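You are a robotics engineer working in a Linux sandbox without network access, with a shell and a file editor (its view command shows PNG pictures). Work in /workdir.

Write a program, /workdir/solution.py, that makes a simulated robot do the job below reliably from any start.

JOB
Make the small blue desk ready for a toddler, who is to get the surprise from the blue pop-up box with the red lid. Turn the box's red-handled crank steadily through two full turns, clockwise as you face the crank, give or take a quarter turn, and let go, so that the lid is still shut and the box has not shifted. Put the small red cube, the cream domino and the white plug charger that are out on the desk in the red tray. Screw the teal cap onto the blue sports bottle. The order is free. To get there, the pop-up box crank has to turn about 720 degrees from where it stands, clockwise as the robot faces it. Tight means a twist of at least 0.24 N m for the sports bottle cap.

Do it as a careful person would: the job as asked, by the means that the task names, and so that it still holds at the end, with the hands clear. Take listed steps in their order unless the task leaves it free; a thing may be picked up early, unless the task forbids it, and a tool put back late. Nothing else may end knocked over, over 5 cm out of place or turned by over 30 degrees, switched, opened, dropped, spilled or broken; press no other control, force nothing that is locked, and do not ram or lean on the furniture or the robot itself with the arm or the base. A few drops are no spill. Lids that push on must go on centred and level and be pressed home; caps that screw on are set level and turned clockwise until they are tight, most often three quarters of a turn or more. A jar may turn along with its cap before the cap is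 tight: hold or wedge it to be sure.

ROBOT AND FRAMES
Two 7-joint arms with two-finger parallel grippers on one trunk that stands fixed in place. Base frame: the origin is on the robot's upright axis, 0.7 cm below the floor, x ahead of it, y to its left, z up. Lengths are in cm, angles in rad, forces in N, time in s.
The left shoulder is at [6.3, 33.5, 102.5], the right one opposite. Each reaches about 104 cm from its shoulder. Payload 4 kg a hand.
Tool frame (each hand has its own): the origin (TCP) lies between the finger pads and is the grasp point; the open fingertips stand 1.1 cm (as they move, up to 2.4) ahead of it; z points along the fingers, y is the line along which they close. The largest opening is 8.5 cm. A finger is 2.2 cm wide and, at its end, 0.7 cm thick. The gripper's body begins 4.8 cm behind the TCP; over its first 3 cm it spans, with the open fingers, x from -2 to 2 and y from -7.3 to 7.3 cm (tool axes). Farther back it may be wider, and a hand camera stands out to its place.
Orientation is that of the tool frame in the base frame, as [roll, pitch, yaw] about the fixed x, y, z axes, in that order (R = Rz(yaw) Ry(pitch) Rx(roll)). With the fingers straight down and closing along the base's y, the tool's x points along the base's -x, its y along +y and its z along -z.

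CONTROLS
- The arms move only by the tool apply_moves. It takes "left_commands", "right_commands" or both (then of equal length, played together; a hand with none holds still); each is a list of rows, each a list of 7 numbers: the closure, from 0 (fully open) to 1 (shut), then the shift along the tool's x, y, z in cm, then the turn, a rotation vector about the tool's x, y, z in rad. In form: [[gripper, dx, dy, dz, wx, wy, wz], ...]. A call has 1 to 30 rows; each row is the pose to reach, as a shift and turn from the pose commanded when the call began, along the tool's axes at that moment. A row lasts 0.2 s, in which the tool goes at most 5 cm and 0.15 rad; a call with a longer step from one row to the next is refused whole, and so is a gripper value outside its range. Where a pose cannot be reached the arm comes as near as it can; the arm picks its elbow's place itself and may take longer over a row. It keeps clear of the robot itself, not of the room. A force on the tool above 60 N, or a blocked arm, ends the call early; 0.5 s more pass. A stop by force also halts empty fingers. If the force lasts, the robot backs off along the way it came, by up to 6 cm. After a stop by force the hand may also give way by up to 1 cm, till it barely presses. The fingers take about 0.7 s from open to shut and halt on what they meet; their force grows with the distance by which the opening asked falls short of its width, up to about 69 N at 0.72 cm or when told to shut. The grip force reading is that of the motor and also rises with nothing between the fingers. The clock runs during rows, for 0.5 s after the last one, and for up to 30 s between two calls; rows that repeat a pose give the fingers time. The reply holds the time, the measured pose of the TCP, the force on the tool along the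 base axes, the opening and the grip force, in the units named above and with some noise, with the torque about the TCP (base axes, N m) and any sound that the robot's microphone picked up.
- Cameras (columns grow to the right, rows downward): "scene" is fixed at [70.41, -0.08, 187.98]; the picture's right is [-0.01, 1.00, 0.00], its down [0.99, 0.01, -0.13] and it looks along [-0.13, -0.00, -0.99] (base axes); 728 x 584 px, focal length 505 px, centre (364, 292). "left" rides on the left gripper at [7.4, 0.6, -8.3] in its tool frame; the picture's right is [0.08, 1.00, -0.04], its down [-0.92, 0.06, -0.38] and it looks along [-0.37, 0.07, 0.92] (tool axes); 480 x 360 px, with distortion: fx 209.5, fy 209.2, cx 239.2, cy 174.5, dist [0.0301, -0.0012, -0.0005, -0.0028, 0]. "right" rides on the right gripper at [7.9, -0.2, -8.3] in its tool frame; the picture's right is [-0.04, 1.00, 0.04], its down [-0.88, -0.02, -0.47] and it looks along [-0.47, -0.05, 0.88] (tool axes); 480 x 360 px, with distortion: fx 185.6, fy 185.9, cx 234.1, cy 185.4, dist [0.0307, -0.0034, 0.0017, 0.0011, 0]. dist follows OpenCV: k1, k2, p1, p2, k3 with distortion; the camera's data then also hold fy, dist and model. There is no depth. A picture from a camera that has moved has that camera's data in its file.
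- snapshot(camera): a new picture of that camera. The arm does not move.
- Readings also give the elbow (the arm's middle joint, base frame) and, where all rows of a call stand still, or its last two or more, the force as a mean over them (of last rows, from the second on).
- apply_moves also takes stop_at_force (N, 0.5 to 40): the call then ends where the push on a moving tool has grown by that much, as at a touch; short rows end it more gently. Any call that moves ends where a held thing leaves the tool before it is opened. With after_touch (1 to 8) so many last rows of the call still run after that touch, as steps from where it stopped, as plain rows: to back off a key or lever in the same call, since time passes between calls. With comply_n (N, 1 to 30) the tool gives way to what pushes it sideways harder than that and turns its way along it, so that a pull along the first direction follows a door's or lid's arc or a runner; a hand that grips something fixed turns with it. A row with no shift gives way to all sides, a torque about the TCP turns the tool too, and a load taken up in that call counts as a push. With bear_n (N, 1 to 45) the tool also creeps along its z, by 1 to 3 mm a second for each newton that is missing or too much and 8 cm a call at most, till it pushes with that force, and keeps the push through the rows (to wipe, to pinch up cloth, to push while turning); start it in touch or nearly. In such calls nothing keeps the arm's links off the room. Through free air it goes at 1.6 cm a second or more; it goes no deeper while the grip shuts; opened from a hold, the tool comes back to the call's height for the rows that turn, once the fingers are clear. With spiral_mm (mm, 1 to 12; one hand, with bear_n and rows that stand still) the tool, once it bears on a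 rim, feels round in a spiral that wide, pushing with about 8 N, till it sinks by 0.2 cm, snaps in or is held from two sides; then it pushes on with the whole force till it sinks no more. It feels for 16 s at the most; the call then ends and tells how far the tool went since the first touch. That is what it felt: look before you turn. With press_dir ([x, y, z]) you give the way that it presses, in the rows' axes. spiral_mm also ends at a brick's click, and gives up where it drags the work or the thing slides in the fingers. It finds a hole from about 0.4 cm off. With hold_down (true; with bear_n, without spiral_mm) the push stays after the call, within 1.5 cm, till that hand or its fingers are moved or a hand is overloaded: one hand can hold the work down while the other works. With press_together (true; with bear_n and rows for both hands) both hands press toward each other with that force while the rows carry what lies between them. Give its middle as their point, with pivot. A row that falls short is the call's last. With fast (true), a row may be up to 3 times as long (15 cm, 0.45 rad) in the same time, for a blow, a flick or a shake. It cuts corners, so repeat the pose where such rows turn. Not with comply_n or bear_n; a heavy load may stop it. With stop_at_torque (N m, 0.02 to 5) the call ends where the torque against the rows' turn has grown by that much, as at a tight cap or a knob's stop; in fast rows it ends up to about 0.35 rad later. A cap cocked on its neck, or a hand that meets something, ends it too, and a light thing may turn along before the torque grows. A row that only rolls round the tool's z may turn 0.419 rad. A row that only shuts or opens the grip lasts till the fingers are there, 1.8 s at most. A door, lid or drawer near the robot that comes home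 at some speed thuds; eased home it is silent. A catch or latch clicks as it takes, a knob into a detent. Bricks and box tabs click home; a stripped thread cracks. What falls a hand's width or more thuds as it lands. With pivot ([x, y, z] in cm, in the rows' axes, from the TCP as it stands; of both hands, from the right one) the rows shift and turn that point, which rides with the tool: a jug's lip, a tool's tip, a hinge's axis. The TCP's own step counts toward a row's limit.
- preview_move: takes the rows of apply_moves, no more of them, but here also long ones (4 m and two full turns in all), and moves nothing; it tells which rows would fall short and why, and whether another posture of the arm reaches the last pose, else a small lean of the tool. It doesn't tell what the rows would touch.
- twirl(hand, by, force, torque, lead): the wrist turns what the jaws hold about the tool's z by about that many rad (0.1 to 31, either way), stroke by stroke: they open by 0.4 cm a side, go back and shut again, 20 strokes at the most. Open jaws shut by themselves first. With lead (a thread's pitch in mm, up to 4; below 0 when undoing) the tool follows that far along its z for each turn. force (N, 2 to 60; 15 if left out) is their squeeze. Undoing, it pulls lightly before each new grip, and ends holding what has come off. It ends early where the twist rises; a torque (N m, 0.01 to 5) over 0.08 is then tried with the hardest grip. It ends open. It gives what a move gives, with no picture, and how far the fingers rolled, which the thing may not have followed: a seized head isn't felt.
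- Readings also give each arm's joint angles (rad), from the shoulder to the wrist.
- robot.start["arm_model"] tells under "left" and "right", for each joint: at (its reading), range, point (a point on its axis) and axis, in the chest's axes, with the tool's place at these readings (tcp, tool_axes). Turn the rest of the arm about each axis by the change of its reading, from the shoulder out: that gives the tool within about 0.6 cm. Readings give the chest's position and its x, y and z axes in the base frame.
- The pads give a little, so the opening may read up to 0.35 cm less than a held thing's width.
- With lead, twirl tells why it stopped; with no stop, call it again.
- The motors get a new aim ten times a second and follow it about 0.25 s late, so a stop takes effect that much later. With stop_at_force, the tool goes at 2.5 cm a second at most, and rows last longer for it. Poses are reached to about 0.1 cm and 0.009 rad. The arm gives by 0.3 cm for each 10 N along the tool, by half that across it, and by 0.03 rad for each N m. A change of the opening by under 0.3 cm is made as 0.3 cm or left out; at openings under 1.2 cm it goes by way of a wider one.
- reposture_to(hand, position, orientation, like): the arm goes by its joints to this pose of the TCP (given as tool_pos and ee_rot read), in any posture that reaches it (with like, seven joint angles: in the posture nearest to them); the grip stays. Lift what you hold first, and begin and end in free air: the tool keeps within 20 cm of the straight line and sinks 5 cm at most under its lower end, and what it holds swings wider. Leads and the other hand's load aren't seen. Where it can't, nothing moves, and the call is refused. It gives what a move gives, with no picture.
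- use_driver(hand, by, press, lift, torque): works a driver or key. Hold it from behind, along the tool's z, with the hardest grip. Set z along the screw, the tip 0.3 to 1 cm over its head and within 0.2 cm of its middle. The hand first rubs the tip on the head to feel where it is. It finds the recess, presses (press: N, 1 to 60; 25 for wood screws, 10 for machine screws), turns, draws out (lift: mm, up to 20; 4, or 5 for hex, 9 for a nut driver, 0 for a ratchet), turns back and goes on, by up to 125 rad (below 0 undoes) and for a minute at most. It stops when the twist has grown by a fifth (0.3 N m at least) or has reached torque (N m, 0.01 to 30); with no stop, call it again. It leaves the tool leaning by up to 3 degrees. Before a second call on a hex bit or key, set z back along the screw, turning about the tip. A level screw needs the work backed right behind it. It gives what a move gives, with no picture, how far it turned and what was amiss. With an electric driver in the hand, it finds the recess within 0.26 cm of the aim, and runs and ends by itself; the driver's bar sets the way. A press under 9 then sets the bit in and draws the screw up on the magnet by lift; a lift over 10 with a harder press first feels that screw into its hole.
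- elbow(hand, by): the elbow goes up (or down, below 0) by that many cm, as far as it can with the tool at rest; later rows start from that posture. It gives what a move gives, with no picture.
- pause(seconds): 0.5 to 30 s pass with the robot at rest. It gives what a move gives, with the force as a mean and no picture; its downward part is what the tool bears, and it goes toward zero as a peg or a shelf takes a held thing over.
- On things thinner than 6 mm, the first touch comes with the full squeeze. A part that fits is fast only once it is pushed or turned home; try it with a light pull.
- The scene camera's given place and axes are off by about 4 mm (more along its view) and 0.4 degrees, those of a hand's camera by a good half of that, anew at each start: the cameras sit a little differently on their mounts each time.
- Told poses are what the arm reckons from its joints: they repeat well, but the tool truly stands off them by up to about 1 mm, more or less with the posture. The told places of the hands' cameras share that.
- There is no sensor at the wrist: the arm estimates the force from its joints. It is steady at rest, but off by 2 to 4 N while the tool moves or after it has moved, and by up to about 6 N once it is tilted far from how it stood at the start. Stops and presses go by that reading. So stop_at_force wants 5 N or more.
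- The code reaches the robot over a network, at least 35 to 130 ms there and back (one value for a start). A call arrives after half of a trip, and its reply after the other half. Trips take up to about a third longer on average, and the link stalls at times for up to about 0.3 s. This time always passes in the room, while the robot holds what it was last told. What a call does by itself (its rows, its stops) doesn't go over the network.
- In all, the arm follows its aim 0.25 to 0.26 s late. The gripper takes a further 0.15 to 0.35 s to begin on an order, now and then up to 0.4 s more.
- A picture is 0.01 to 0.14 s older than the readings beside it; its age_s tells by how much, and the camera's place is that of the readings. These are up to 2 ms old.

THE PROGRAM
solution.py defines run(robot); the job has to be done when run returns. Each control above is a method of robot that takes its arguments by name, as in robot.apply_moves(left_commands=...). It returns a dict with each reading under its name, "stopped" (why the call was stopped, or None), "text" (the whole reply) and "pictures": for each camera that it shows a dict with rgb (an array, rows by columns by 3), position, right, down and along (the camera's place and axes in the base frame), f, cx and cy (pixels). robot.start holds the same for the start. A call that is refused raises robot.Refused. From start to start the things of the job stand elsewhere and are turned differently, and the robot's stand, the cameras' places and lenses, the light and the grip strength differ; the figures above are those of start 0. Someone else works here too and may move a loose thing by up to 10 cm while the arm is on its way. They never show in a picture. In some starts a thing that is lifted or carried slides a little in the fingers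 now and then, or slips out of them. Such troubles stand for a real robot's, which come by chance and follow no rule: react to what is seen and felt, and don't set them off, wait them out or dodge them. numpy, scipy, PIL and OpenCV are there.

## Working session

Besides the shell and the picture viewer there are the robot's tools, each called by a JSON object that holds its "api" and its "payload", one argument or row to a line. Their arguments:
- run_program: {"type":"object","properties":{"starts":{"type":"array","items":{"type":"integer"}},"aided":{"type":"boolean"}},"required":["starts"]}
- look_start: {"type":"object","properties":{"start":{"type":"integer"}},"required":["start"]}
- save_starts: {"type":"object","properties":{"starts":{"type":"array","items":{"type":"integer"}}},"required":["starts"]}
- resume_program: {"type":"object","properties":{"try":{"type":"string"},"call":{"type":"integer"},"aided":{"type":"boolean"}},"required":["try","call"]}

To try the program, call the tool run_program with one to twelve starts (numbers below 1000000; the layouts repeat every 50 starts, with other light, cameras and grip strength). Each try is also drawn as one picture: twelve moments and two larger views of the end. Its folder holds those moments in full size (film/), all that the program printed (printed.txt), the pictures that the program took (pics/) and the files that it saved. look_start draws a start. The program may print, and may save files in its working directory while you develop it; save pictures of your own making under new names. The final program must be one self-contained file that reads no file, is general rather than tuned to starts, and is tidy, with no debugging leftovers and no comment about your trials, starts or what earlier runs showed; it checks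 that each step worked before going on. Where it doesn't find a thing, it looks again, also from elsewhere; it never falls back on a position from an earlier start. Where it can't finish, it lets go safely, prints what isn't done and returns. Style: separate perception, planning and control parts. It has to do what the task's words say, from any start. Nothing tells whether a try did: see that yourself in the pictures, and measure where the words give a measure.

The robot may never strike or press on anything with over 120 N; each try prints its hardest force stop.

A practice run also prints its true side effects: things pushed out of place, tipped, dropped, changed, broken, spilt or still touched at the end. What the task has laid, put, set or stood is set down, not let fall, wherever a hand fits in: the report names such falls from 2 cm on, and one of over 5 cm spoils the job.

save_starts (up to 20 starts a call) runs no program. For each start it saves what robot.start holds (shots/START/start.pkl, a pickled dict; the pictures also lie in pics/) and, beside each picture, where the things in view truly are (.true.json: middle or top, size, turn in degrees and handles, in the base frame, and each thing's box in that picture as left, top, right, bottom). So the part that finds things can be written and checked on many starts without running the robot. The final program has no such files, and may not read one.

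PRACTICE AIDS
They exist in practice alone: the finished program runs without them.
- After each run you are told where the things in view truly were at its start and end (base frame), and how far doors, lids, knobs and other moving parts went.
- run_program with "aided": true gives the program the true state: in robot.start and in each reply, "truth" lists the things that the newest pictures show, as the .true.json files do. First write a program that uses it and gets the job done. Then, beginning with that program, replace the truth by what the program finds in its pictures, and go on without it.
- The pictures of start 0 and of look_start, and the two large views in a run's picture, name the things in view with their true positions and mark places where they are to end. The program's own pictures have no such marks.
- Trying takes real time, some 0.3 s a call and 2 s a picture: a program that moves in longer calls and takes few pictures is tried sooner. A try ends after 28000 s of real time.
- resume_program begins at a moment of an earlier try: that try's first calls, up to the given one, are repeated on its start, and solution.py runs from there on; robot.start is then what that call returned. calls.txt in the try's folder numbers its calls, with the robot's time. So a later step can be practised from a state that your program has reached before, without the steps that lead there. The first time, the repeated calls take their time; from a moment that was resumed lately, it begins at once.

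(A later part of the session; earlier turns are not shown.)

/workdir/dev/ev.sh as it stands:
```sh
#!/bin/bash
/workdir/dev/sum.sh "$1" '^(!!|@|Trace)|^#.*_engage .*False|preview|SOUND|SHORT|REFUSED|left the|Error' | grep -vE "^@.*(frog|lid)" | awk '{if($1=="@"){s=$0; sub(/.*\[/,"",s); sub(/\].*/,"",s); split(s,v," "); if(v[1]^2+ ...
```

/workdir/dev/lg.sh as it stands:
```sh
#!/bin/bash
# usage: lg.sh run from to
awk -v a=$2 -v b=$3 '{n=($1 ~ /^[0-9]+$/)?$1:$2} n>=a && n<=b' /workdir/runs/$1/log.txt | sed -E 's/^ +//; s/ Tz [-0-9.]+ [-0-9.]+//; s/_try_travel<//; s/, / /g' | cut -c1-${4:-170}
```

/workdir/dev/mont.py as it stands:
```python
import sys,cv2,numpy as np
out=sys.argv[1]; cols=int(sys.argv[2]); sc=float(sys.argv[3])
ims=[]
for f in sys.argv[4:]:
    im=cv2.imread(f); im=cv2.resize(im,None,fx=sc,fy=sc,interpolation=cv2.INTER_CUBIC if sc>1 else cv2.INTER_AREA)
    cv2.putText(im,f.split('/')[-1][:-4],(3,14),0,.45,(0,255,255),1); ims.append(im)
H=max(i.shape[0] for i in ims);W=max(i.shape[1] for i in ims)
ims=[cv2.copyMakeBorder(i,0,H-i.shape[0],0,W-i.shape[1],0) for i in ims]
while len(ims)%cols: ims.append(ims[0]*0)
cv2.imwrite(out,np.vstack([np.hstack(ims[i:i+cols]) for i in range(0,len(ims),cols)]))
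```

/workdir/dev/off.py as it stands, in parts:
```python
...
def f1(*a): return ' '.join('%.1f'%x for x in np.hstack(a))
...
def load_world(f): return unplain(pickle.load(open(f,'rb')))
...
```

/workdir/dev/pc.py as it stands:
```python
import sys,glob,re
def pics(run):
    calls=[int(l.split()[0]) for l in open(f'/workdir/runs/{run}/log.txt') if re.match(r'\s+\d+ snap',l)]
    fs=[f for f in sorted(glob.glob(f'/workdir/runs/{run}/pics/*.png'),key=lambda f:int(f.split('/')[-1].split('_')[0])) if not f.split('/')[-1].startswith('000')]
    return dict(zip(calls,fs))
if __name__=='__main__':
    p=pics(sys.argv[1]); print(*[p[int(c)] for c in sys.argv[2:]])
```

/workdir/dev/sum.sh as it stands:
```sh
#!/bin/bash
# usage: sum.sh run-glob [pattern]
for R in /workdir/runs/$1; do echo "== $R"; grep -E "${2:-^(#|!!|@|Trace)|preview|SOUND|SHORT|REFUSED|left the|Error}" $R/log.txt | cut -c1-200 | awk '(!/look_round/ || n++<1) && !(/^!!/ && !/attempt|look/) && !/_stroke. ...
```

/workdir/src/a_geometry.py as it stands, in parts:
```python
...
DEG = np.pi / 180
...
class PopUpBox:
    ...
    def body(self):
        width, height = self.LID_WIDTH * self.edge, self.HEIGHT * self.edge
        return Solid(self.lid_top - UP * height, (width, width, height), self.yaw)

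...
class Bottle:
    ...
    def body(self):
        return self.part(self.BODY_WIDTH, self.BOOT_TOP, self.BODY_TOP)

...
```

{"api": "run_program", "payload": {
  "starts": [0,106,109,113,114,115,116,119]
}}

```text
start 0: the program ran to its end; ended at 478 s after 261 calls; force stops 0; side effects: none; picture: runs/025_start0/film.png
truly, at the start (base frame, cm): pop-up box crank middle [50.6, -0.9, 86.8], turned to 0.0 degrees (shut 0.0, open 360.0); cube block middle [69.3, 8.8, 78.2], turned -135.0 degrees; domino tray middle [59.9, 28.9, 77.9], turned -28.0 degrees; domino middle [67.8, 36.6, 77.0], turned 175.0 degrees; domino tray top [59.9, 28.9, 77.0], turned -28.0 degrees; plug charger middle [57.6, 41.5, 77.9], turned -42.0 degrees; sports bottle middle [82.4, -19.0, 90.2], turned -172.0 degrees; pop-up box lid middle [60.2, -0.7, 90.7], turned to 0.5 degrees (shut 0.0, open 115.0); pop-up box middle [60.2, -0.9, 83.5], turned 180.0 degrees; sports bottle cap middle [57.0, -22.4, 79.4], turned -90.0 degrees
truly, at the end (base frame, cm): pop-up box crank middle [50.7, -0.8, 86.8], turned to 715.7 degrees (shut 0.0, open 360.0); cube block middle [60.6, 29.1, 78.6], turned 52.0 degrees; domino tray middle [60.0, 29.0, 77.9], turned -28.0 degrees; domino middle [65.1, 26.5, 77.4], turned -119.0 degrees; domino tray top [60.0, 29.0, 77.0], turned -28.0 degrees; plug charger middle [55.4, 31.2, 78.3], turned 62.0 degrees; sports bottle middle [82.4, -19.0, 90.2], turned -168.0 degrees; pop-up box lid middle [60.2, -0.8, 90.7], turned to 0.1 degrees (shut 0.0, open 115.0)
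truly, parts that move: pop-up box crank turns from 0 (shut) to 360 (open) degrees: 0 at the start, 0 to 715.7 on the way, 715.7 at the end; pop-up box lid turns from 0 (shut) to 115 (open) degrees: 0.5 at the start, 0 to 0.5 on the way, 0.1 at the end; small desk drawer slides from 0 (shut) to 318 (open) mm: 0 at the start, 0 to 0 on the way, 0 at the end; pop-up box frog slides from 0 (shut) to 106 (open) mm: 1.2 at the start, 1.1 to 1.2 on the way, 1.2 at the end
The desk is ready.

start 106: the program ran to its end; ended at 553 s after 304 calls; force stops 0; side effects: none; picture: runs/025_start106/film.png
truly, at the start (base frame, cm): pop-up box crank middle [55.7, 12.4, 76.0], turned to 0.0 degrees (shut 0.0, open 360.0); cube block middle [77.8, 19.9, 68.3], turned 28.0 degrees; domino tray middle [63.3, 37.7, 68.1], turned 136.0 degrees; domino middle [66.8, 47.1, 67.3], turned -9.0 degrees; domino tray top [63.3, 37.7, 67.3], turned 136.0 degrees; plug charger middle [53.9, 47.2, 68.0], turned 55.0 degrees; sports bottle middle [84.7, -10.4, 78.7], turned 171.0 degrees; pop-up box lid middle [64.1, 13.3, 79.4], turned to 0.5 degrees (shut 0.0, open 115.0); sports bottle cap middle [62.9, -5.9, 69.4], turned -85.0 degrees; pop-up box middle [64.1, 13.1, 73.0], turned -175.0 degrees
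truly, at the end (base frame, cm): pop-up box crank middle [55.7, 12.3, 76.0], turned to 718.0 degrees (shut 0.0, open 360.0); cube block middle [63.4, 37.8, 68.6], turned 46.0 degrees; domino tray middle [63.3, 37.7, 68.1], turned 136.0 degrees; domino middle [60.4, 40.7, 67.7], turned 45.0 degrees; domino tray top [63.3, 37.7, 67.3], turned 136.0 degrees; plug charger middle [66.5, 34.8, 68.4], turned 46.0 degrees; sports bottle middle [86.2, -9.1, 78.7], turned 171.0 degrees
truly, parts that move: pop-up box crank turns from 0 (shut) to 360 (open) degrees: 0 at the start, 0 to 718 on the way, 718 at the end; pop-up box lid turns from 0 (shut) to 115 (open) degrees: 0.5 at the start, 0 to 0.5 on the way, 0.1 at the end; small desk drawer slides from 0 (shut) to 280 (open) mm: 0 at the start, 0 to 0 on the way, 0 at the end; pop-up box frog slides from 0 (shut) to 93 (open) mm: 1.1 at the start, 1 to 1.1 on the way, 1.1 at the end
Setback in putting the charger in the tray: the charger isn't where it was.
The desk is ready.

start 109: the program ran to its end; ended at 548 s after 285 calls; force stops 0; side effects: none; picture: runs/025_start109/film.png
truly, at the start (base frame, cm): pop-up box crank middle [50.2, -8.8, 85.5], turned to 0.0 degrees (shut 0.0, open 360.0); cube block middle [61.4, 4.7, 76.9], turned 118.0 degrees; domino tray middle [60.5, 20.7, 76.7], turned -176.0 degrees; domino middle [70.3, 32.6, 75.8], turned 91.0 degrees; domino tray top [60.5, 20.7, 75.8], turned -176.0 degrees; plug charger middle [53.3, 7.5, 76.6], turned -4.0 degrees; sports bottle middle [86.0, -26.8, 88.1], turned 13.0 degrees; pop-up box lid middle [59.6, -8.0, 89.4], turned to 0.5 degrees (shut 0.0, open 115.0); pop-up box middle [59.6, -8.1, 82.2], turned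 -176.0 degrees; sports bottle cap middle [57.9, -29.5, 78.0], turned -86.0 degrees
truly, at the end (base frame, cm): pop-up box crank middle [50.3, -9.0, 85.5], turned to 725.0 degrees (shut 0.0, open 360.0); cube block middle [62.6, 20.7, 77.4], turned -176.0 degrees; domino tray middle [60.5, 20.7, 76.7], turned -176.0 degrees; domino middle [67.4, 20.7, 76.2], turned 94.0 degrees; domino tray top [60.5, 20.7, 75.8], turned -176.0 degrees; plug charger middle [55.7, 20.2, 77.0], turned -86.0 degrees; sports bottle middle [86.1, -26.5, 88.2], turned 15.0 degrees; pop-up box lid middle [59.7, -8.0, 89.3], turned to 0.1 degrees (shut 0.0, open 115.0)
truly, parts that move: pop-up box crank turns from 0 (shut) to 360 (open) degrees: 0 at the start, 0 to 725 on the way, 725 at the end; pop-up box lid turns from 0 (shut) to 115 (open) degrees: 0.5 at the start, 0 to 0.5 on the way, 0.1 at the end; small desk drawer slides from 0 (shut) to 315 (open) mm: 0 at the start, 0 to 0 on the way, 0 at the end; pop-up box frog slides from 0 (shut) to 105 (open) mm: 1.2 at the start, 1.1 to 1.2 on the way, 1.2 at the end
The desk is ready.

start 113: the program ran to its end; ended at 892 s after 464 calls; force stops 0; side effects: none; picture: runs/025_start113/film.png
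truly, at the start (base frame, cm): pop-up box crank middle [52.2, -30.1, 87.9], turned to 0.0 degrees (shut 0.0, open 360.0); cube block middle [74.6, -40.6, 79.2], turned 84.0 degrees; domino tray middle [71.2, 3.0, 78.9], turned -93.0 degrees; domino middle [62.0, -18.4, 78.0], turned 87.0 degrees; domino tray top [71.2, 3.0, 78.0], turned -93.0 degrees; plug charger middle [57.8, 14.4, 78.8], turned 111.0 degrees; sports bottle middle [88.5, -40.3, 91.3], turned 3.0 degrees; pop-up box lid middle [61.9, -30.2, 91.9], turned to 0.5 degrees (shut 0.0, open 115.0)
truly, at the end (base frame, cm): pop-up box crank middle [52.3, -29.9, 87.9], turned to 717.4 degrees (shut 0.0, open 360.0); cube block middle [69.6, 3.8, 79.6], turned 11.0 degrees; domino tray middle [71.2, 2.9, 78.9], turned -93.0 degrees; domino middle [71.6, 7.9, 78.4], turned 177.0 degrees; domino tray top [71.2, 2.9, 78.0], turned -93.0 degrees; plug charger middle [70.8, -2.3, 79.3], turned 177.0 degrees; sports bottle middle [89.2, -40.7, 91.3], turned -11.0 degrees; pop-up box lid middle [62.0, -30.2, 91.8], turned to 0.0 degrees (shut 0.0, open 115.0); pop-up box middle [62.0, -30.4, 84.5], turned 178.0 degrees
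truly, parts that move: pop-up box crank turns from 0 (shut) to 360 (open) degrees: 0 at the start, 0 to 717.4 on the way, 717.4 at the end; pop-up box lid turns from 0 (shut) to 115 (open) degrees: 0.5 at the start, 0 to 0.5 on the way, 0 at the end; small desk drawer slides from 0 (shut) to 322 (open) mm: 0 at the start, 0 to 0 on the way, 0 at the end; pop-up box frog slides from 0 (shut) to 107 (open) mm: 1.1 at the start, 1.1 to 1.1 on the way, 1.1 at the end
Setback in putting the charger in the tray: the charger isn't where it was.
Setback in putting the charger in the tray: the left hand lost what it held.
Setback in putting the cube in the tray: there is no clear way for the right hand.
Setback in putting the cube in the tray: there is no clear way for the right hand.
Setback in putting the domino in the tray: not all that it needs is to be seen.
Setback in screwing the cap onto the bottle: the right hand lost what it held.
The desk is ready.

start 114: the program ran to its end; ended at 998 s after 588 calls; force stops 0; side effects: none; picture: runs/025_start114/film.png
truly, at the start (base frame, cm): pop-up box crank middle [48.8, -26.3, 76.6], turned to 0.0 degrees (shut 0.0, open 360.0); cube block middle [61.9, -16.6, 68.9], turned 88.0 degrees; domino tray middle [54.6, -10.2, 68.7], turned 92.0 degrees; domino middle [67.4, -3.6, 68.0], turned 176.0 degrees; domino tray top [54.6, -10.2, 68.0], turned 92.0 degrees; plug charger middle [67.4, 3.5, 68.7], turned -174.0 degrees; sports bottle middle [77.9, -50.7, 79.2], turned 78.0 degrees; pop-up box lid middle [57.2, -26.9, 80.1], turned to 0.5 degrees (shut 0.0, open 115.0); sports bottle cap middle [52.6, -45.6, 70.0], turned -96.0 degrees; pop-up box middle [57.2, -27.1, 73.7], turned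 174.0 degrees
truly, at the end (base frame, cm): pop-up box crank middle [50.7, -25.9, 76.6], turned to 720.1 degrees (shut 0.0, open 360.0); cube block middle [63.1, -16.6, 68.9], turned 97.0 degrees; domino tray middle [56.7, -11.1, 68.7], turned 97.0 degrees; domino middle [56.3, -6.6, 68.3], turned -177.0 degrees; domino tray top [56.7, -11.1, 68.0], turned 97.0 degrees; plug charger middle [57.1, -12.2, 69.0], turned -176.0 degrees; sports bottle middle [77.9, -50.8, 79.2], turned 88.0 degrees; pop-up box lid middle [58.9, -27.9, 80.0], turned to 0.0 degrees (shut 0.0, open 115.0)
truly, parts that move: pop-up box crank turns from 0 (shut) to 360 (open) degrees: 0 at the start, 0 to 720.1 on the way, 720.1 at the end; pop-up box lid turns from 0 (shut) to 115 (open) degrees: 0.5 at the start, 0 to 0.5 on the way, 0 at the end; small desk drawer slides from 0 (shut) to 280 (open) mm: 0 at the start, 0 to 0 on the way, 0 at the end; pop-up box frog slides from 0 (shut) to 93 (open) mm: 1 at the start, 1 to 1 on the way, 1 at the end
Setback in putting the cube in the tray: the tray isn't to be seen.
Setback in putting the cube in the tray: the tray isn't to be seen.
Setback in putting the cube in the tray: the tray isn't to be seen.
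Setback in putting the cube in the tray: the tray isn't to be seen.
Setback in putting the cube in the tray: the tray isn't to be seen.
Setback in putting the cube in the tray: the tray isn't to be seen.
Setback in putting the cube in the tray: the tray isn't to be seen.
Setback in putting the cube in the tray: the tray isn't to be seen.
Setback in putting the cube in the tray: the tray isn't to be seen.
Not done: putting the cube in the tray.

start 115: the program ran to its end; ended at 1118 s after 583 calls; force stops 0; side effects: none; picture: runs/025_start115/film.png
truly, at the start (base frame, cm): pop-up box crank middle [52.6, -25.2, 84.9], turned to 0.0 degrees (shut 0.0, open 360.0); cube block middle [68.3, -35.1, 76.2], turned -167.0 degrees; domino tray middle [62.6, -0.4, 76.0], turned 130.0 degrees; domino middle [56.6, 15.9, 75.1], turned -72.0 degrees; domino tray top [62.6, -0.4, 75.1], turned 130.0 degrees; plug charger middle [66.6, 19.5, 75.9], turned -28.0 degrees; sports bottle middle [79.5, -32.3, 87.9], turned 57.0 degrees; pop-up box lid middle [62.1, -24.5, 88.7], turned to 0.5 degrees (shut 0.0, open 115.0)
truly, at the end (base frame, cm): pop-up box crank middle [52.8, -25.3, 84.9], turned to 722.5 degrees (shut 0.0, open 360.0); cube block middle [58.3, 5.0, 77.5], turned -140.0 degrees; domino tray middle [62.9, -0.5, 76.0], turned 130.0 degrees; domino middle [58.7, 4.6, 75.5], turned -140.0 degrees; domino tray top [62.9, -0.5, 75.1], turned 130.0 degrees; plug charger middle [63.8, -1.4, 76.3], turned -50.0 degrees; sports bottle middle [79.3, -32.4, 87.9], turned 58.0 degrees; pop-up box lid middle [62.3, -24.5, 88.7], turned to 0.1 degrees (shut 0.0, open 115.0)
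truly, parts that move: pop-up box crank turns from 0 (shut) to 360 (open) degrees: 0 at the start, 0 to 722.5 on the way, 722.5 at the end; pop-up box lid turns from 0 (shut) to 115 (open) degrees: 0.5 at the start, 0 to 0.5 on the way, 0.1 at the end; small desk drawer slides from 0 (shut) to 317 (open) mm: 0 at the start, 0 to 0 on the way, 0 at the end; pop-up box frog slides from 0 (shut) to 106 (open) mm: 1.2 at the start, 1.1 to 1.2 on the way, 1.2 at the end
Setback in putting the charger in the tray: the left hand lost what it held.
Setback in putting the cube in the tray: the cube met something on its way down.
Setback in putting the domino in the tray: not all that it needs is to be seen.
Setback in putting the domino in the tray: not all that it needs is to be seen.
Setback in putting the domino in the tray: not all that it needs is to be seen.
Not done: putting the domino in the tray.

start 116: the program ran to its end; ended at 521 s after 294 calls; force stops 0; side effects: none; picture: runs/025_start116/film.png
truly, at the start (base frame, cm): pop-up box crank middle [50.8, -9.6, 76.4], turned to 0.0 degrees (shut 0.0, open 360.0); cube block middle [78.4, 6.1, 68.6], turned 125.0 degrees; domino tray middle [61.3, 12.7, 68.4], turned -45.0 degrees; domino middle [54.6, 23.6, 67.7], turned -166.0 degrees; domino tray top [61.3, 12.7, 67.7], turned -45.0 degrees; plug charger middle [59.6, 1.4, 68.4], turned -75.0 degrees; sports bottle middle [80.2, -11.2, 78.5], turned -175.0 degrees; pop-up box lid middle [59.2, -9.1, 79.8], turned to 0.5 degrees (shut 0.0, open 115.0); pop-up box middle [59.2, -9.2, 73.4], turned -177.0 degrees; sports bottle cap middle [57.3, -28.3, 69.6], turned -87.0 degrees
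truly, at the end (base frame, cm): pop-up box crank middle [50.8, -9.9, 76.4], turned to 728.1 degrees (shut 0.0, open 360.0); cube block middle [60.9, 13.2, 69.0], turned 46.0 degrees; domino tray middle [61.3, 12.7, 68.4], turned -45.0 degrees; domino middle [58.5, 15.6, 68.0], turned -135.0 degrees; domino tray top [61.3, 12.7, 67.7], turned -45.0 degrees; plug charger middle [63.8, 10.3, 68.7], turned -135.0 degrees; sports bottle middle [80.3, -11.2, 78.5], turned -176.0 degrees
truly, parts that move: pop-up box crank turns from 0 (shut) to 360 (open) degrees: 0 at the start, 0 to 728.1 on the way, 728.1 at the end; pop-up box lid turns from 0 (shut) to 115 (open) degrees: 0.5 at the start, 0 to 0.5 on the way, 0 at the end; small desk drawer slides from 0 (shut) to 281 (open) mm: 0 at the start, 0 to 0 on the way, 0 at the end; pop-up box frog slides from 0 (shut) to 94 (open) mm: 1 at the start, 1 to 1 on the way, 1 at the end
The desk is ready.

start 119: the program ran to its end; ended at 475 s after 254 calls; force stops 0; side effects: none; picture: runs/025_start119/film.png
truly, at the start (base frame, cm): pop-up box crank middle [54.5, 15.3, 74.9], turned to 0.0 degrees (shut 0.0, open 360.0); cube block middle [81.5, 13.2, 67.2], turned 27.0 degrees; domino tray middle [61.7, 38.2, 67.0], turned 170.0 degrees; domino middle [56.8, 53.1, 66.3], turned -134.0 degrees; domino tray top [61.7, 38.2, 66.3], turned 170.0 degrees; plug charger middle [60.9, 28.6, 67.0], turned -72.0 degrees; sports bottle middle [86.9, -1.3, 77.6], turned -8.0 degrees; pop-up box lid middle [62.8, 16.2, 78.3], turned to 0.5 degrees (shut 0.0, open 115.0); pop-up box middle [62.8, 16.0, 71.9], turned -175.0 degrees; sports bottle cap middle [61.7, -2.8, 68.4], turned -85.0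 degrees
truly, at the end (base frame, cm): pop-up box crank middle [54.6, 14.8, 74.8], turned to 730.7 degrees (shut 0.0, open 360.0); cube block middle [61.8, 38.1, 67.6], turned 80.0 degrees; domino tray middle [61.7, 38.2, 67.0], turned 170.0 degrees; domino middle [57.8, 38.9, 66.6], turned -101.0 degrees; domino tray top [61.7, 38.2, 66.3], turned 170.0 degrees; plug charger middle [65.2, 37.8, 67.3], turned -100.0 degrees; sports bottle middle [86.8, -1.4, 77.6], turned -10.0 degrees
truly, parts that move: pop-up box crank turns from 0 (shut) to 360 (open) degrees: 0 at the start, 0 to 730.7 on the way, 730.7 at the end; pop-up box lid turns from 0 (shut) to 115 (open) degrees: 0.5 at the start, 0 to 0.5 on the way, 0 at the end; small desk drawer slides from 0 (shut) to 277 (open) mm: 0 at the start, 0 to 0 on the way, 0 at the end; pop-up box frog slides from 0 (shut) to 92 (open) mm: 1 at the start, 0.9 to 1 on the way, 1 at the end
The desk is ready.
```

```bash
cd /workdir && dev/ev.sh '025_start114' | cut -c1-230 | head -50; dev/ev.sh '025_start115' | cut -c1-230;  dev/ev.sh '025_start113' | cut -c1-230; dev/ev.sh '025_start106' | cut -c1-230
```

```text
== /workdir/runs/025_start114
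!! 96 attempt the tray isn't to be seen
!! 125 attempt the tray isn't to be seen
!! 165 attempt the tray isn't to be seen
    302 SHORT right hand out of reach, approached as far as the arm can: row 1 (row 1: the arm can't take that pose from this posture; short by 0.0 cm
!! 406 attempt the tray isn't to be seen
!! 444 attempt the tray isn't to be seen
!! 473 attempt the tray isn't to be seen
!! 502 attempt the tray isn't to be seen
!! 547 attempt the tray isn't to be seen
!! 580 attempt the tray isn't to be seen
== /workdir/runs/025_start115
    43 L move<_transfer t 87.8 [65.72, 19.95, 80.97] F [-0.2, 0.3, 0.2] Tz 0.25 0.02 w 2.69 0.1  STOP in row 4 (left hand): the held thing left the to
!! 45 attempt the left hand lost what it held
!! 144 attempt the cube met something on its way down
!! 410 look_round the pop-up box isn't to be seen
== /workdir/runs/025_start113
!! 42 attempt the charger isn't where it was
    61 L move<_transfer t 117.5 [60.82, 5.42, 84.05] F [-1.3, 0.4, -0.5] Tz -0.04 0.0 w 0.0 26.5  STOP in row 4 (left hand): the held thing left the t
!! 61 attempt the left hand lost what it held
!! 110 attempt there is no clear way for the right hand
!! 133 attempt there is no clear way for the right hand
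    216 R move<settle<carry_to t 408.0 [88.75, -40.2, 106.92] F [-1.2, -1.9, 0.9] Tz 0.34 0.12 w 0.0 72.1  STOP in row 1 (right hand): the held thing 
!! 218 attempt the right hand lost what it held
== /workdir/runs/025_start106
!! 42 attempt the charger isn't where it was
```

View /workdir/runs/025_start114/film.png

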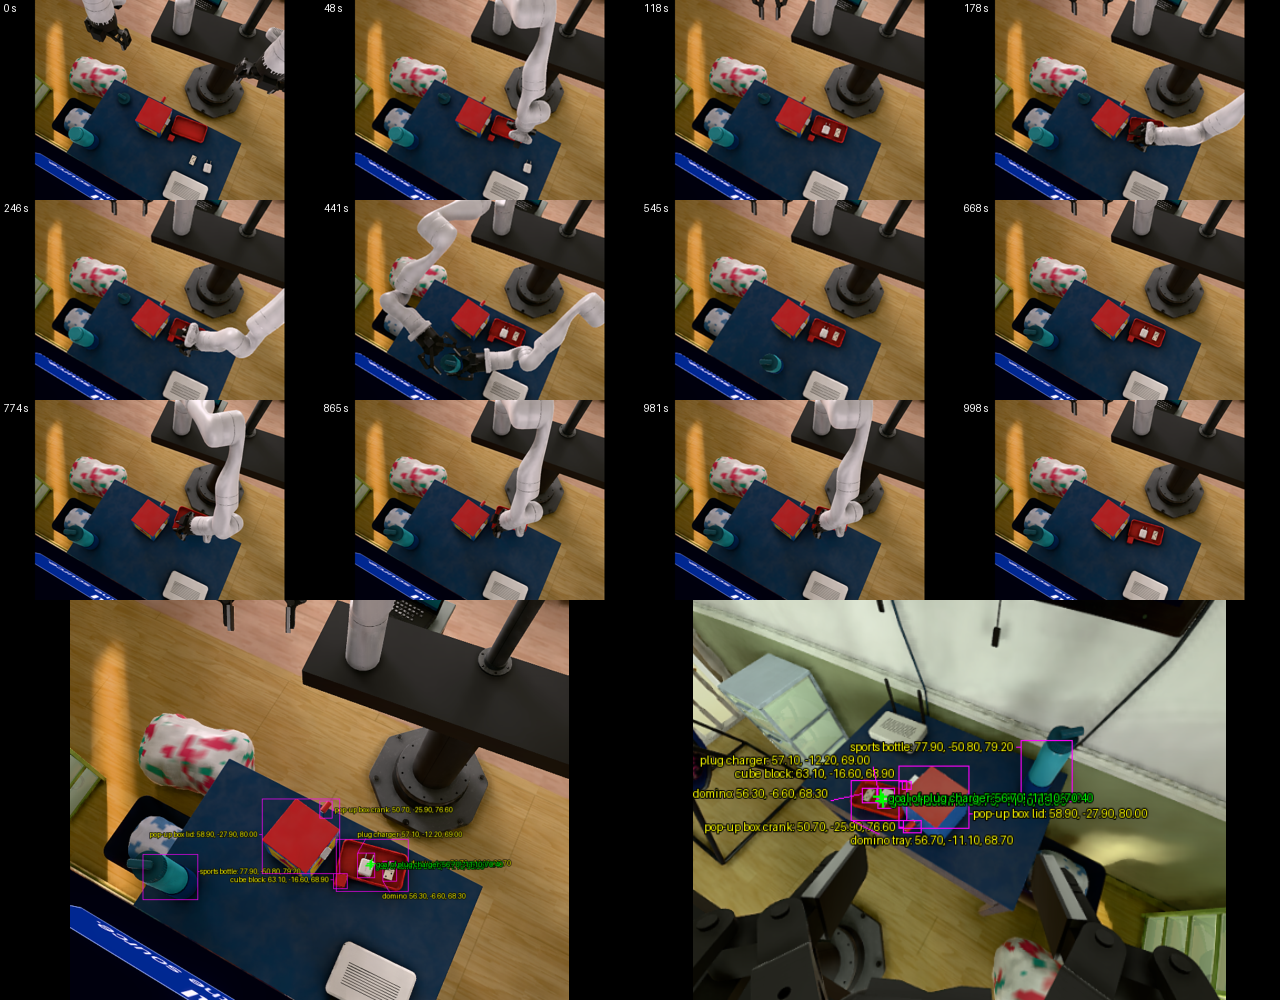

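```bash
cd /workdir && dev/lg.sh 025_start114 72 135 190; cat > /tmp/t2.py <<'E'
exec(open('/workdir/dev/off.py').read())
for f in sorted(glob.glob('/workdir/runs/%s/world*.pkl'%sys.argv[1])):
    w=load_world(f)
    print(f[-7:-4],'box',w.box.lid_top,'%.1f'%(w.box.yaw/DEG),'tray',w.tray and (w.tray.outer.foot,int(w.tray.outer.yaw/DEG),np.array(w.tray.outer.size)),{k[:3]:(f1(v.body.foot),int(v.body.yaw/DEG)) for k,v in w.items.items()})
E
python3 /tmp/t2.py 025_start114 | sed 's/array//g'
```

```text
72 L move<travel<_approach t 149.0 [60.55 -10.08 76.65] F [1.1 -0.5 0.5] w 5.71 0.0 J 0.3 1.1 -0.3 1.4 -1.0 0.4 1.9 E 123 
73 snap left view<_approach<_transfer
74 L move<_pick<_transfer t 150.1 [60.68 -12.44 73.9] F [1.9 1.7 0.6] w 5.71 0.1  
75 snap left view<_follow<_pick
# 75 _follow (no truth)
76 L move<settle<_pick t 151.0 [60.75 -12.51 73.9] F [2.1 1.7 0.0] w 5.71 0.0  
77 L feel<_pick t 153.3 [61.47 -15.41 70.75] F [2.0 0.5 2.4] w 5.71 0.4  
78 L grip<_pick<_transfer t 158.9 [61.47 -15.53 71.02] F [2.8 -2.1 3.9] w 3.0 90.8  
# 78 _pick 0.1s cube left az -75 tilt 42 w 3.0 of 5.7
79 L move<_transfer t 160.2 [61.44 -15.52 74.16] F [2.3 -1.4 -1.1] w 3.0 90.8  
81 L move<travel<_set_down t 161.6 [55.28 -14.91 74.73] F [2.1 1.0 -2.2] w 3.0 91.0 J 0.3 1.1 -0.3 1.4 -1.0 0.4 2.0 E 121 
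82 snap left view<_find_tray<_set_down
83 snap scene view<_find_tray<_set_down
84 snap right view<_find_tray<_set_down
# 84 _find_tray (no truth)
86 L move<travel<_set_down t 166.5 [48.21 -14.01 74.53] F [3.8 -1.8 -0.8] w 3.0 90.5 J 0.6 1.4 -1.1 1.6 -1.2 -1.5 0.9 E 112 
87 L raise_elbow<travel<_set_down t 168.9 [48.23 -14.04 74.57] F [3.0 -1.6 -0.7] w 3.0 90.3 J 1.0 1.0 -0.2 1.6 -1.6 -0.8 0.8 E 124 
88 snap left view<_find_tray<_set_down
89 snap scene view<_find_tray<_set_down
90 snap right view<_find_tray<_set_down
!! 90 _find_tray the tray isn't to be seen
!! 90 _set_down the tray isn't to be seen
91 L move<carrying<__exit__<_transfer t 170.4 [48.31 -13.95 76.53] F [2.6 -1.7 -0.1] w 3.0 90.5  
93 L move<travel<carrying t 173.9 [61.52 -15.54 73.03] F [2.0 0.6 -0.9] w 3.0 90.8 J 0.2 1.2 -0.6 1.3 -0.1 0.2 1.1 E 116 
94 L raise_elbow<travel<carrying<__ex t 176.9 [61.44 -15.57 73.03] F [2.0 -1.6 -1.7] w 3.0 91.0 J 0.4 1.1 -0.2 1.3 -1.2 0.4 1.9 E 119 
95 L feel<_lower_load<carrying t 178.4 [61.44 -15.6 71.04] F [1.8 -0.3 2.3] w 3.0 90.6  
96 L open_to<_lower_load<carrying<__exit__ t 179.6 [61.42 -15.58 71.02] F [1.9 -1.1 1.0] w 4.56 0.1  
!! 96 attempt the tray isn't to be seen
97 L move<rest<stand_back t 180.9 [60.36 -11.67 75.51] F [1.5 -0.5 0.3] w 4.56 0.1  
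99 L move<rest<stand_back t 184.4 [62.14 8.21 117.62] F [2.8 -0.4 -0.9] w 4.56 0.1 J 0.1 0.5 0.1 1.1 -0.7 1.4 1.3 E 139 
100 L reposture<rest<stand_back t 187.9 [37.98 17.39 117.02] F [4.1 0.1 0.1] w 4.56 0.1 J 0.1 -0.5 0.0 2.2 -0.6 0.7 0.9 E 140 
101 L open_to<rest<stand_back t 189.3 [38.03 17.42 117.03] F [3.7 -0.1 -0.3] w 8.52 0.2  
102 snap scene view<look_round<stand_back
103 snap left view<look_round<stand_back
104 snap right view<look_round<stand_back
# 104 look_round 4.4s ['charger' 'domino' 'cube'] tray True bottle True cap True capped False
105 L open_to<_approach<_transfer t 197.6 [38.03 17.43 117.04] F [3.7 -0.1 -0.3] w 5.45 0.1  
106 L reposture<travel<_approach<_transfer t 200.6 [55.01 8.15 109.62] F [0.0 0.6 -0.4] w 5.45 0.1 J 0.2 0.5 -0.0 1.2 -0.5 1.4 1.4 E 140 
108 L move<travel<_approach t 203.6 [62.32 -12.22 77.85] F [1.7 0.5 -0.8] w 5.45 0.0 J 0.5 1.1 -0.1 1.1 -0.6 0.8 1.4 E 122 
109 snap left view<_approach<_transfer
110 L move<_pick<_transfer t 204.7 [62.14 -13.75 74.74] F [1.0 -0.1 0.9] w 5.45 0.1  
111 snap left view<_follow<_pick
# 111 _follow (no truth)
112 L move<settle<_pick t 205.5 [61.91 -13.72 74.69] F [1.9 -0.7 0.2] w 5.45 0.0  
113 L feel<_pick t 207.9 [61.89 -15.95 70.87] F [1.0 0.1 0.5] w 5.45 0.1  
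114 L grip<_pick<_transfer t 213.4 [61.86 -15.95 70.9] F [0.0 0.1 -0.4] w 3.0 90.6  
# 114 _pick 0.1s cube left az -91 tilt 29 w 3.0 of 5.4
115 L move<_transfer t 214.8 [61.83 -15.97 74.09] F [0.2 0.9 -1.4] w 3.0 90.5  
117 L move<travel<_set_down t 216.1 [55.81 -16.34 74.52] F [0.5 0.8 -1.1] w 3.0 91.2 J 0.6 1.0 -0.1 1.3 -0.6 0.5 1.3 E 123 
118 snap left view<_find_tray<_set_down
119 snap scene view<_find_tray<_set_down
120 snap right view<_find_tray<_set_down
!! 120 _find_tray the tray isn't to be seen
!! 120 _set_down the tray isn't to be seen
121 L move<carrying<__exit__<_transfer t 217.6 [55.79 -16.37 76.55] F [1.0 0.3 -2.6] w 3.0 90.9  
123 L move<travel<carrying t 219.0 [61.9 -15.97 72.86] F [1.6 0.6 -1.0] w 3.0 90.8 J 0.5 1.2 -0.1 1.0 -0.5 0.8 1.4 E 117 
124 L feel<_lower_load<carrying t 220.3 [61.88 -15.91 70.91] F [-0.3 -0.2 -1.3] w 3.0 90.3  
125 L open_to<_lower_load<carrying<__exit__ t 221.5 [61.86 -15.92 70.93] F [-0.1 -0.2 -0.1] w 4.56 0.1  
!! 125 attempt the tray isn't to be seen
126 L move<rest<stand_back t 223.0 [61.82 -15.9 77.04] F [0.7 -0.2 0.1] w 4.56 0.0  
128 L move<rest<stand_back t 226.1 [62.12 8.11 109.59] F [0.3 0.2 -0.7] w 4.56 0.1 J 0.1 0.7 -0.0 0.9 -0.5 1.5 1.4 E 135 
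129 L reposture<rest<stand_back t 230.1 [37.97 17.39 116.99] F [3.7 -0.6 0.3] w 4.56 0.1 J 0.1 -0.5 0.0 2.2 -0.6 0.7 0.9 E 140 
130 L open_to<rest<stand_back t 231.5 [37.98 17.39 116.99] F [3.8 -0.5 0.2] w 8.52 0.1  
131 snap scene view<look_round<stand_back
132 snap left view<look_round<stand_back
133 snap right view<look_round<stand_back
# 133 look_round 4.4s ['charger' 'domino' 'cube'] tray True bottle True cap True capped False
134 L open_to<_approach<_transfer t 239.9 [37.98 17.39 116.99] F [3.8 -0.5 0.2] w 4.73 0.0  
135 L reposture<travel<_approach<_transfer t 243.0 [55.06 8.2 109.62] F [0.2 0.7 0.0] w 4.73 0.1 J 0.2 0.4 -0.0 1.3 -0.5 1.3 1.4 E 140 
005 box [ 57.41 -27.33  80.43] -5.9 tray (([ 55.04, -10.4 ,  67.96]), 91, ([16.63,  9.15,  2.28])) {'cha': ('68.4 3.3 68.0', 185), 'dom': ('67.5 -3.9 68.0', 176), 'cub': ('62.2 -16.9 68.0', 186)}
034 box [ 57.4  -27.33  80.43] -5.9 tray (([ 55.11, -10.42,  67.66]), 91, ([16.65,  9.18,  2.3 ])) {'cha': ('68.5 3.3 67.7', 185), 'dom': ('54.8 -6.0 68.1', 1), 'cub': ('62.2 -16.9 67.7', 71)}
059 box [ 57.4  -27.34  80.42] -5.9 tray (([ 55.12, -10.43,  67.66]), 91, ([16.66,  9.18,  2.3 ])) {'cha': ('55.8 -11.7 68.1', 182), 'dom': ('54.8 -6.1 68.1', 1), 'cub': ('62.2 -16.9 67.7', 15)}
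104 box [ 58.71 -28.26  80.48] -14.4 tray (([ 54.6 , -11.9 ,  67.66]), 104, ([16.67,  9.82,  2.34])) {'cha': ('56.0 -13.0 68.1', 194), 'dom': ('53.5 -7.9 68.1', 13), 'cub': ('62.4 -17.2 67.7', 107)}
133 box [ 58.71 -28.27  80.47] -14.5 tray (([ 56.18, -10.73,  67.66]), 88, ([16.63,  9.79,  2.38])) {'cha': ('57.5 -12.0 68.1', 536), 'dom': ('56.7 -6.2 68.1', 353), 'cub': ('62.5 -17.0 67.7', 92)}
173 box [ 58.76 -28.34  80.47] -14.6 tray (([ 56.31, -10.75,  67.66]), 89, ([16.62,  9.8 ,  2.38])) {'cha': ('57.6 -12.1 68.1', 537), 'dom': ('56.7 -6.4 68.1', 175), 'cub': ('62.7 -17.0 67.7', 91)}
322 box [ 58.78 -28.35  80.49] -14.7 tray (([ 56.33, -10.76,  67.66]), 89, ([16.61,  9.8 ,  2.38])) {'cha': ('57.6 -12.1 68.1', 537), 'dom': ('56.6 -6.4 68.1', 355), 'cub': ('62.7 -16.9 67.7', 96)}
341 box [ 58.76 -28.35  80.47] -14.7 tray (([ 56.32, -10.75,  67.66]), 89, ([16.62,  9.8 ,  2.38])) {'cha': ('57.6 -12.1 68.1', 537), 'dom': ('56.6 -6.4 68.1', 355), 'cub': ('62.7 -17.0 67.7', 90)}
380 box [ 58.91 -28.27  80.53] -14.8 tray (([ 56.3 , -10.77,  67.66]), 89, ([16.62,  9.8 ,  2.38])) {'cha': ('57.6 -12.1 68.1', 179), 'dom': ('56.7 -6.4 68.1', 175), 'cub': ('62.7 -17.1 67.7', 91)}
414 box [ 58.96 -28.27  80.5 ] -14.8 tray (([ 56.52, -10.77,  67.66]), 89, ([16.61,  9.79,  2.39])) {'cha': ('57.8 -12.1 68.1', 179), 'dom': ('56.8 -6.4 68.1', 355), 'cub': ('63.0 -16.9 67.7', 103)}
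452 box [ 58.93 -28.31  80.47] -14.8 tray (([ 56.42, -11.02,  67.66]), 91, ([16.63,  9.79,  2.38])) {'cha': ('57.8 -12.2 68.1', 181), 'dom': ('56.6 -6.5 68.1', 178), 'cub': ('63.0 -17.0 67.7', 93)}
481 box [ 58.96 -28.31  80.47] -14.9 tray (([ 56.2 , -11.17,  67.66]), 94, ([16.61,  9.78,  2.35])) {'cha': ('57.8 -12.3 68.1', 540), 'dom': ('56.4 -6.7 68.1', 180), 'cub': ('63.1 -17.0 67.7', 98)}
510 box [ 58.93 -28.28  80.5 ] -14.9 tray (([ 56.28, -11.21,  67.66]), 95, ([16.62,  9.78,  2.35])) {'cha': ('57.9 -12.3 68.1', 182), 'dom': ('56.5 -6.7 68.1', 180), 'cub': ('63.3 -16.9 67.7', 108)}
555 box [ 58.96 -28.27  80.48] -14.9 tray (([ 56.39, -11.25,  67.66]), 95, ([16.62,  9.79,  2.35])) {'cha': ('58.0 -12.3 68.1', 182), 'dom': ('56.5 -6.7 68.1', 1), 'cub': ('63.5 -16.9 67.7', 112)}
588 box [ 58.96 -28.29  80.45] -14.8 tray (([ 56.43, -11.39,  67.66]), 96, ([16.65,  9.8 ,  2.35])) {'cha': ('58.0 -12.4 68.1', 184), 'dom': ('56.5 -6.9 68.1', 2), 'cub': ('63.6 -16.9 67.7', 97)}
```

```bash
cd /workdir && python3 dev/mont.py v/a.png 3 1 $(python3 dev/pc.py 025_start114 75 82 88 111 118 83)
```

```text
(no output)
```

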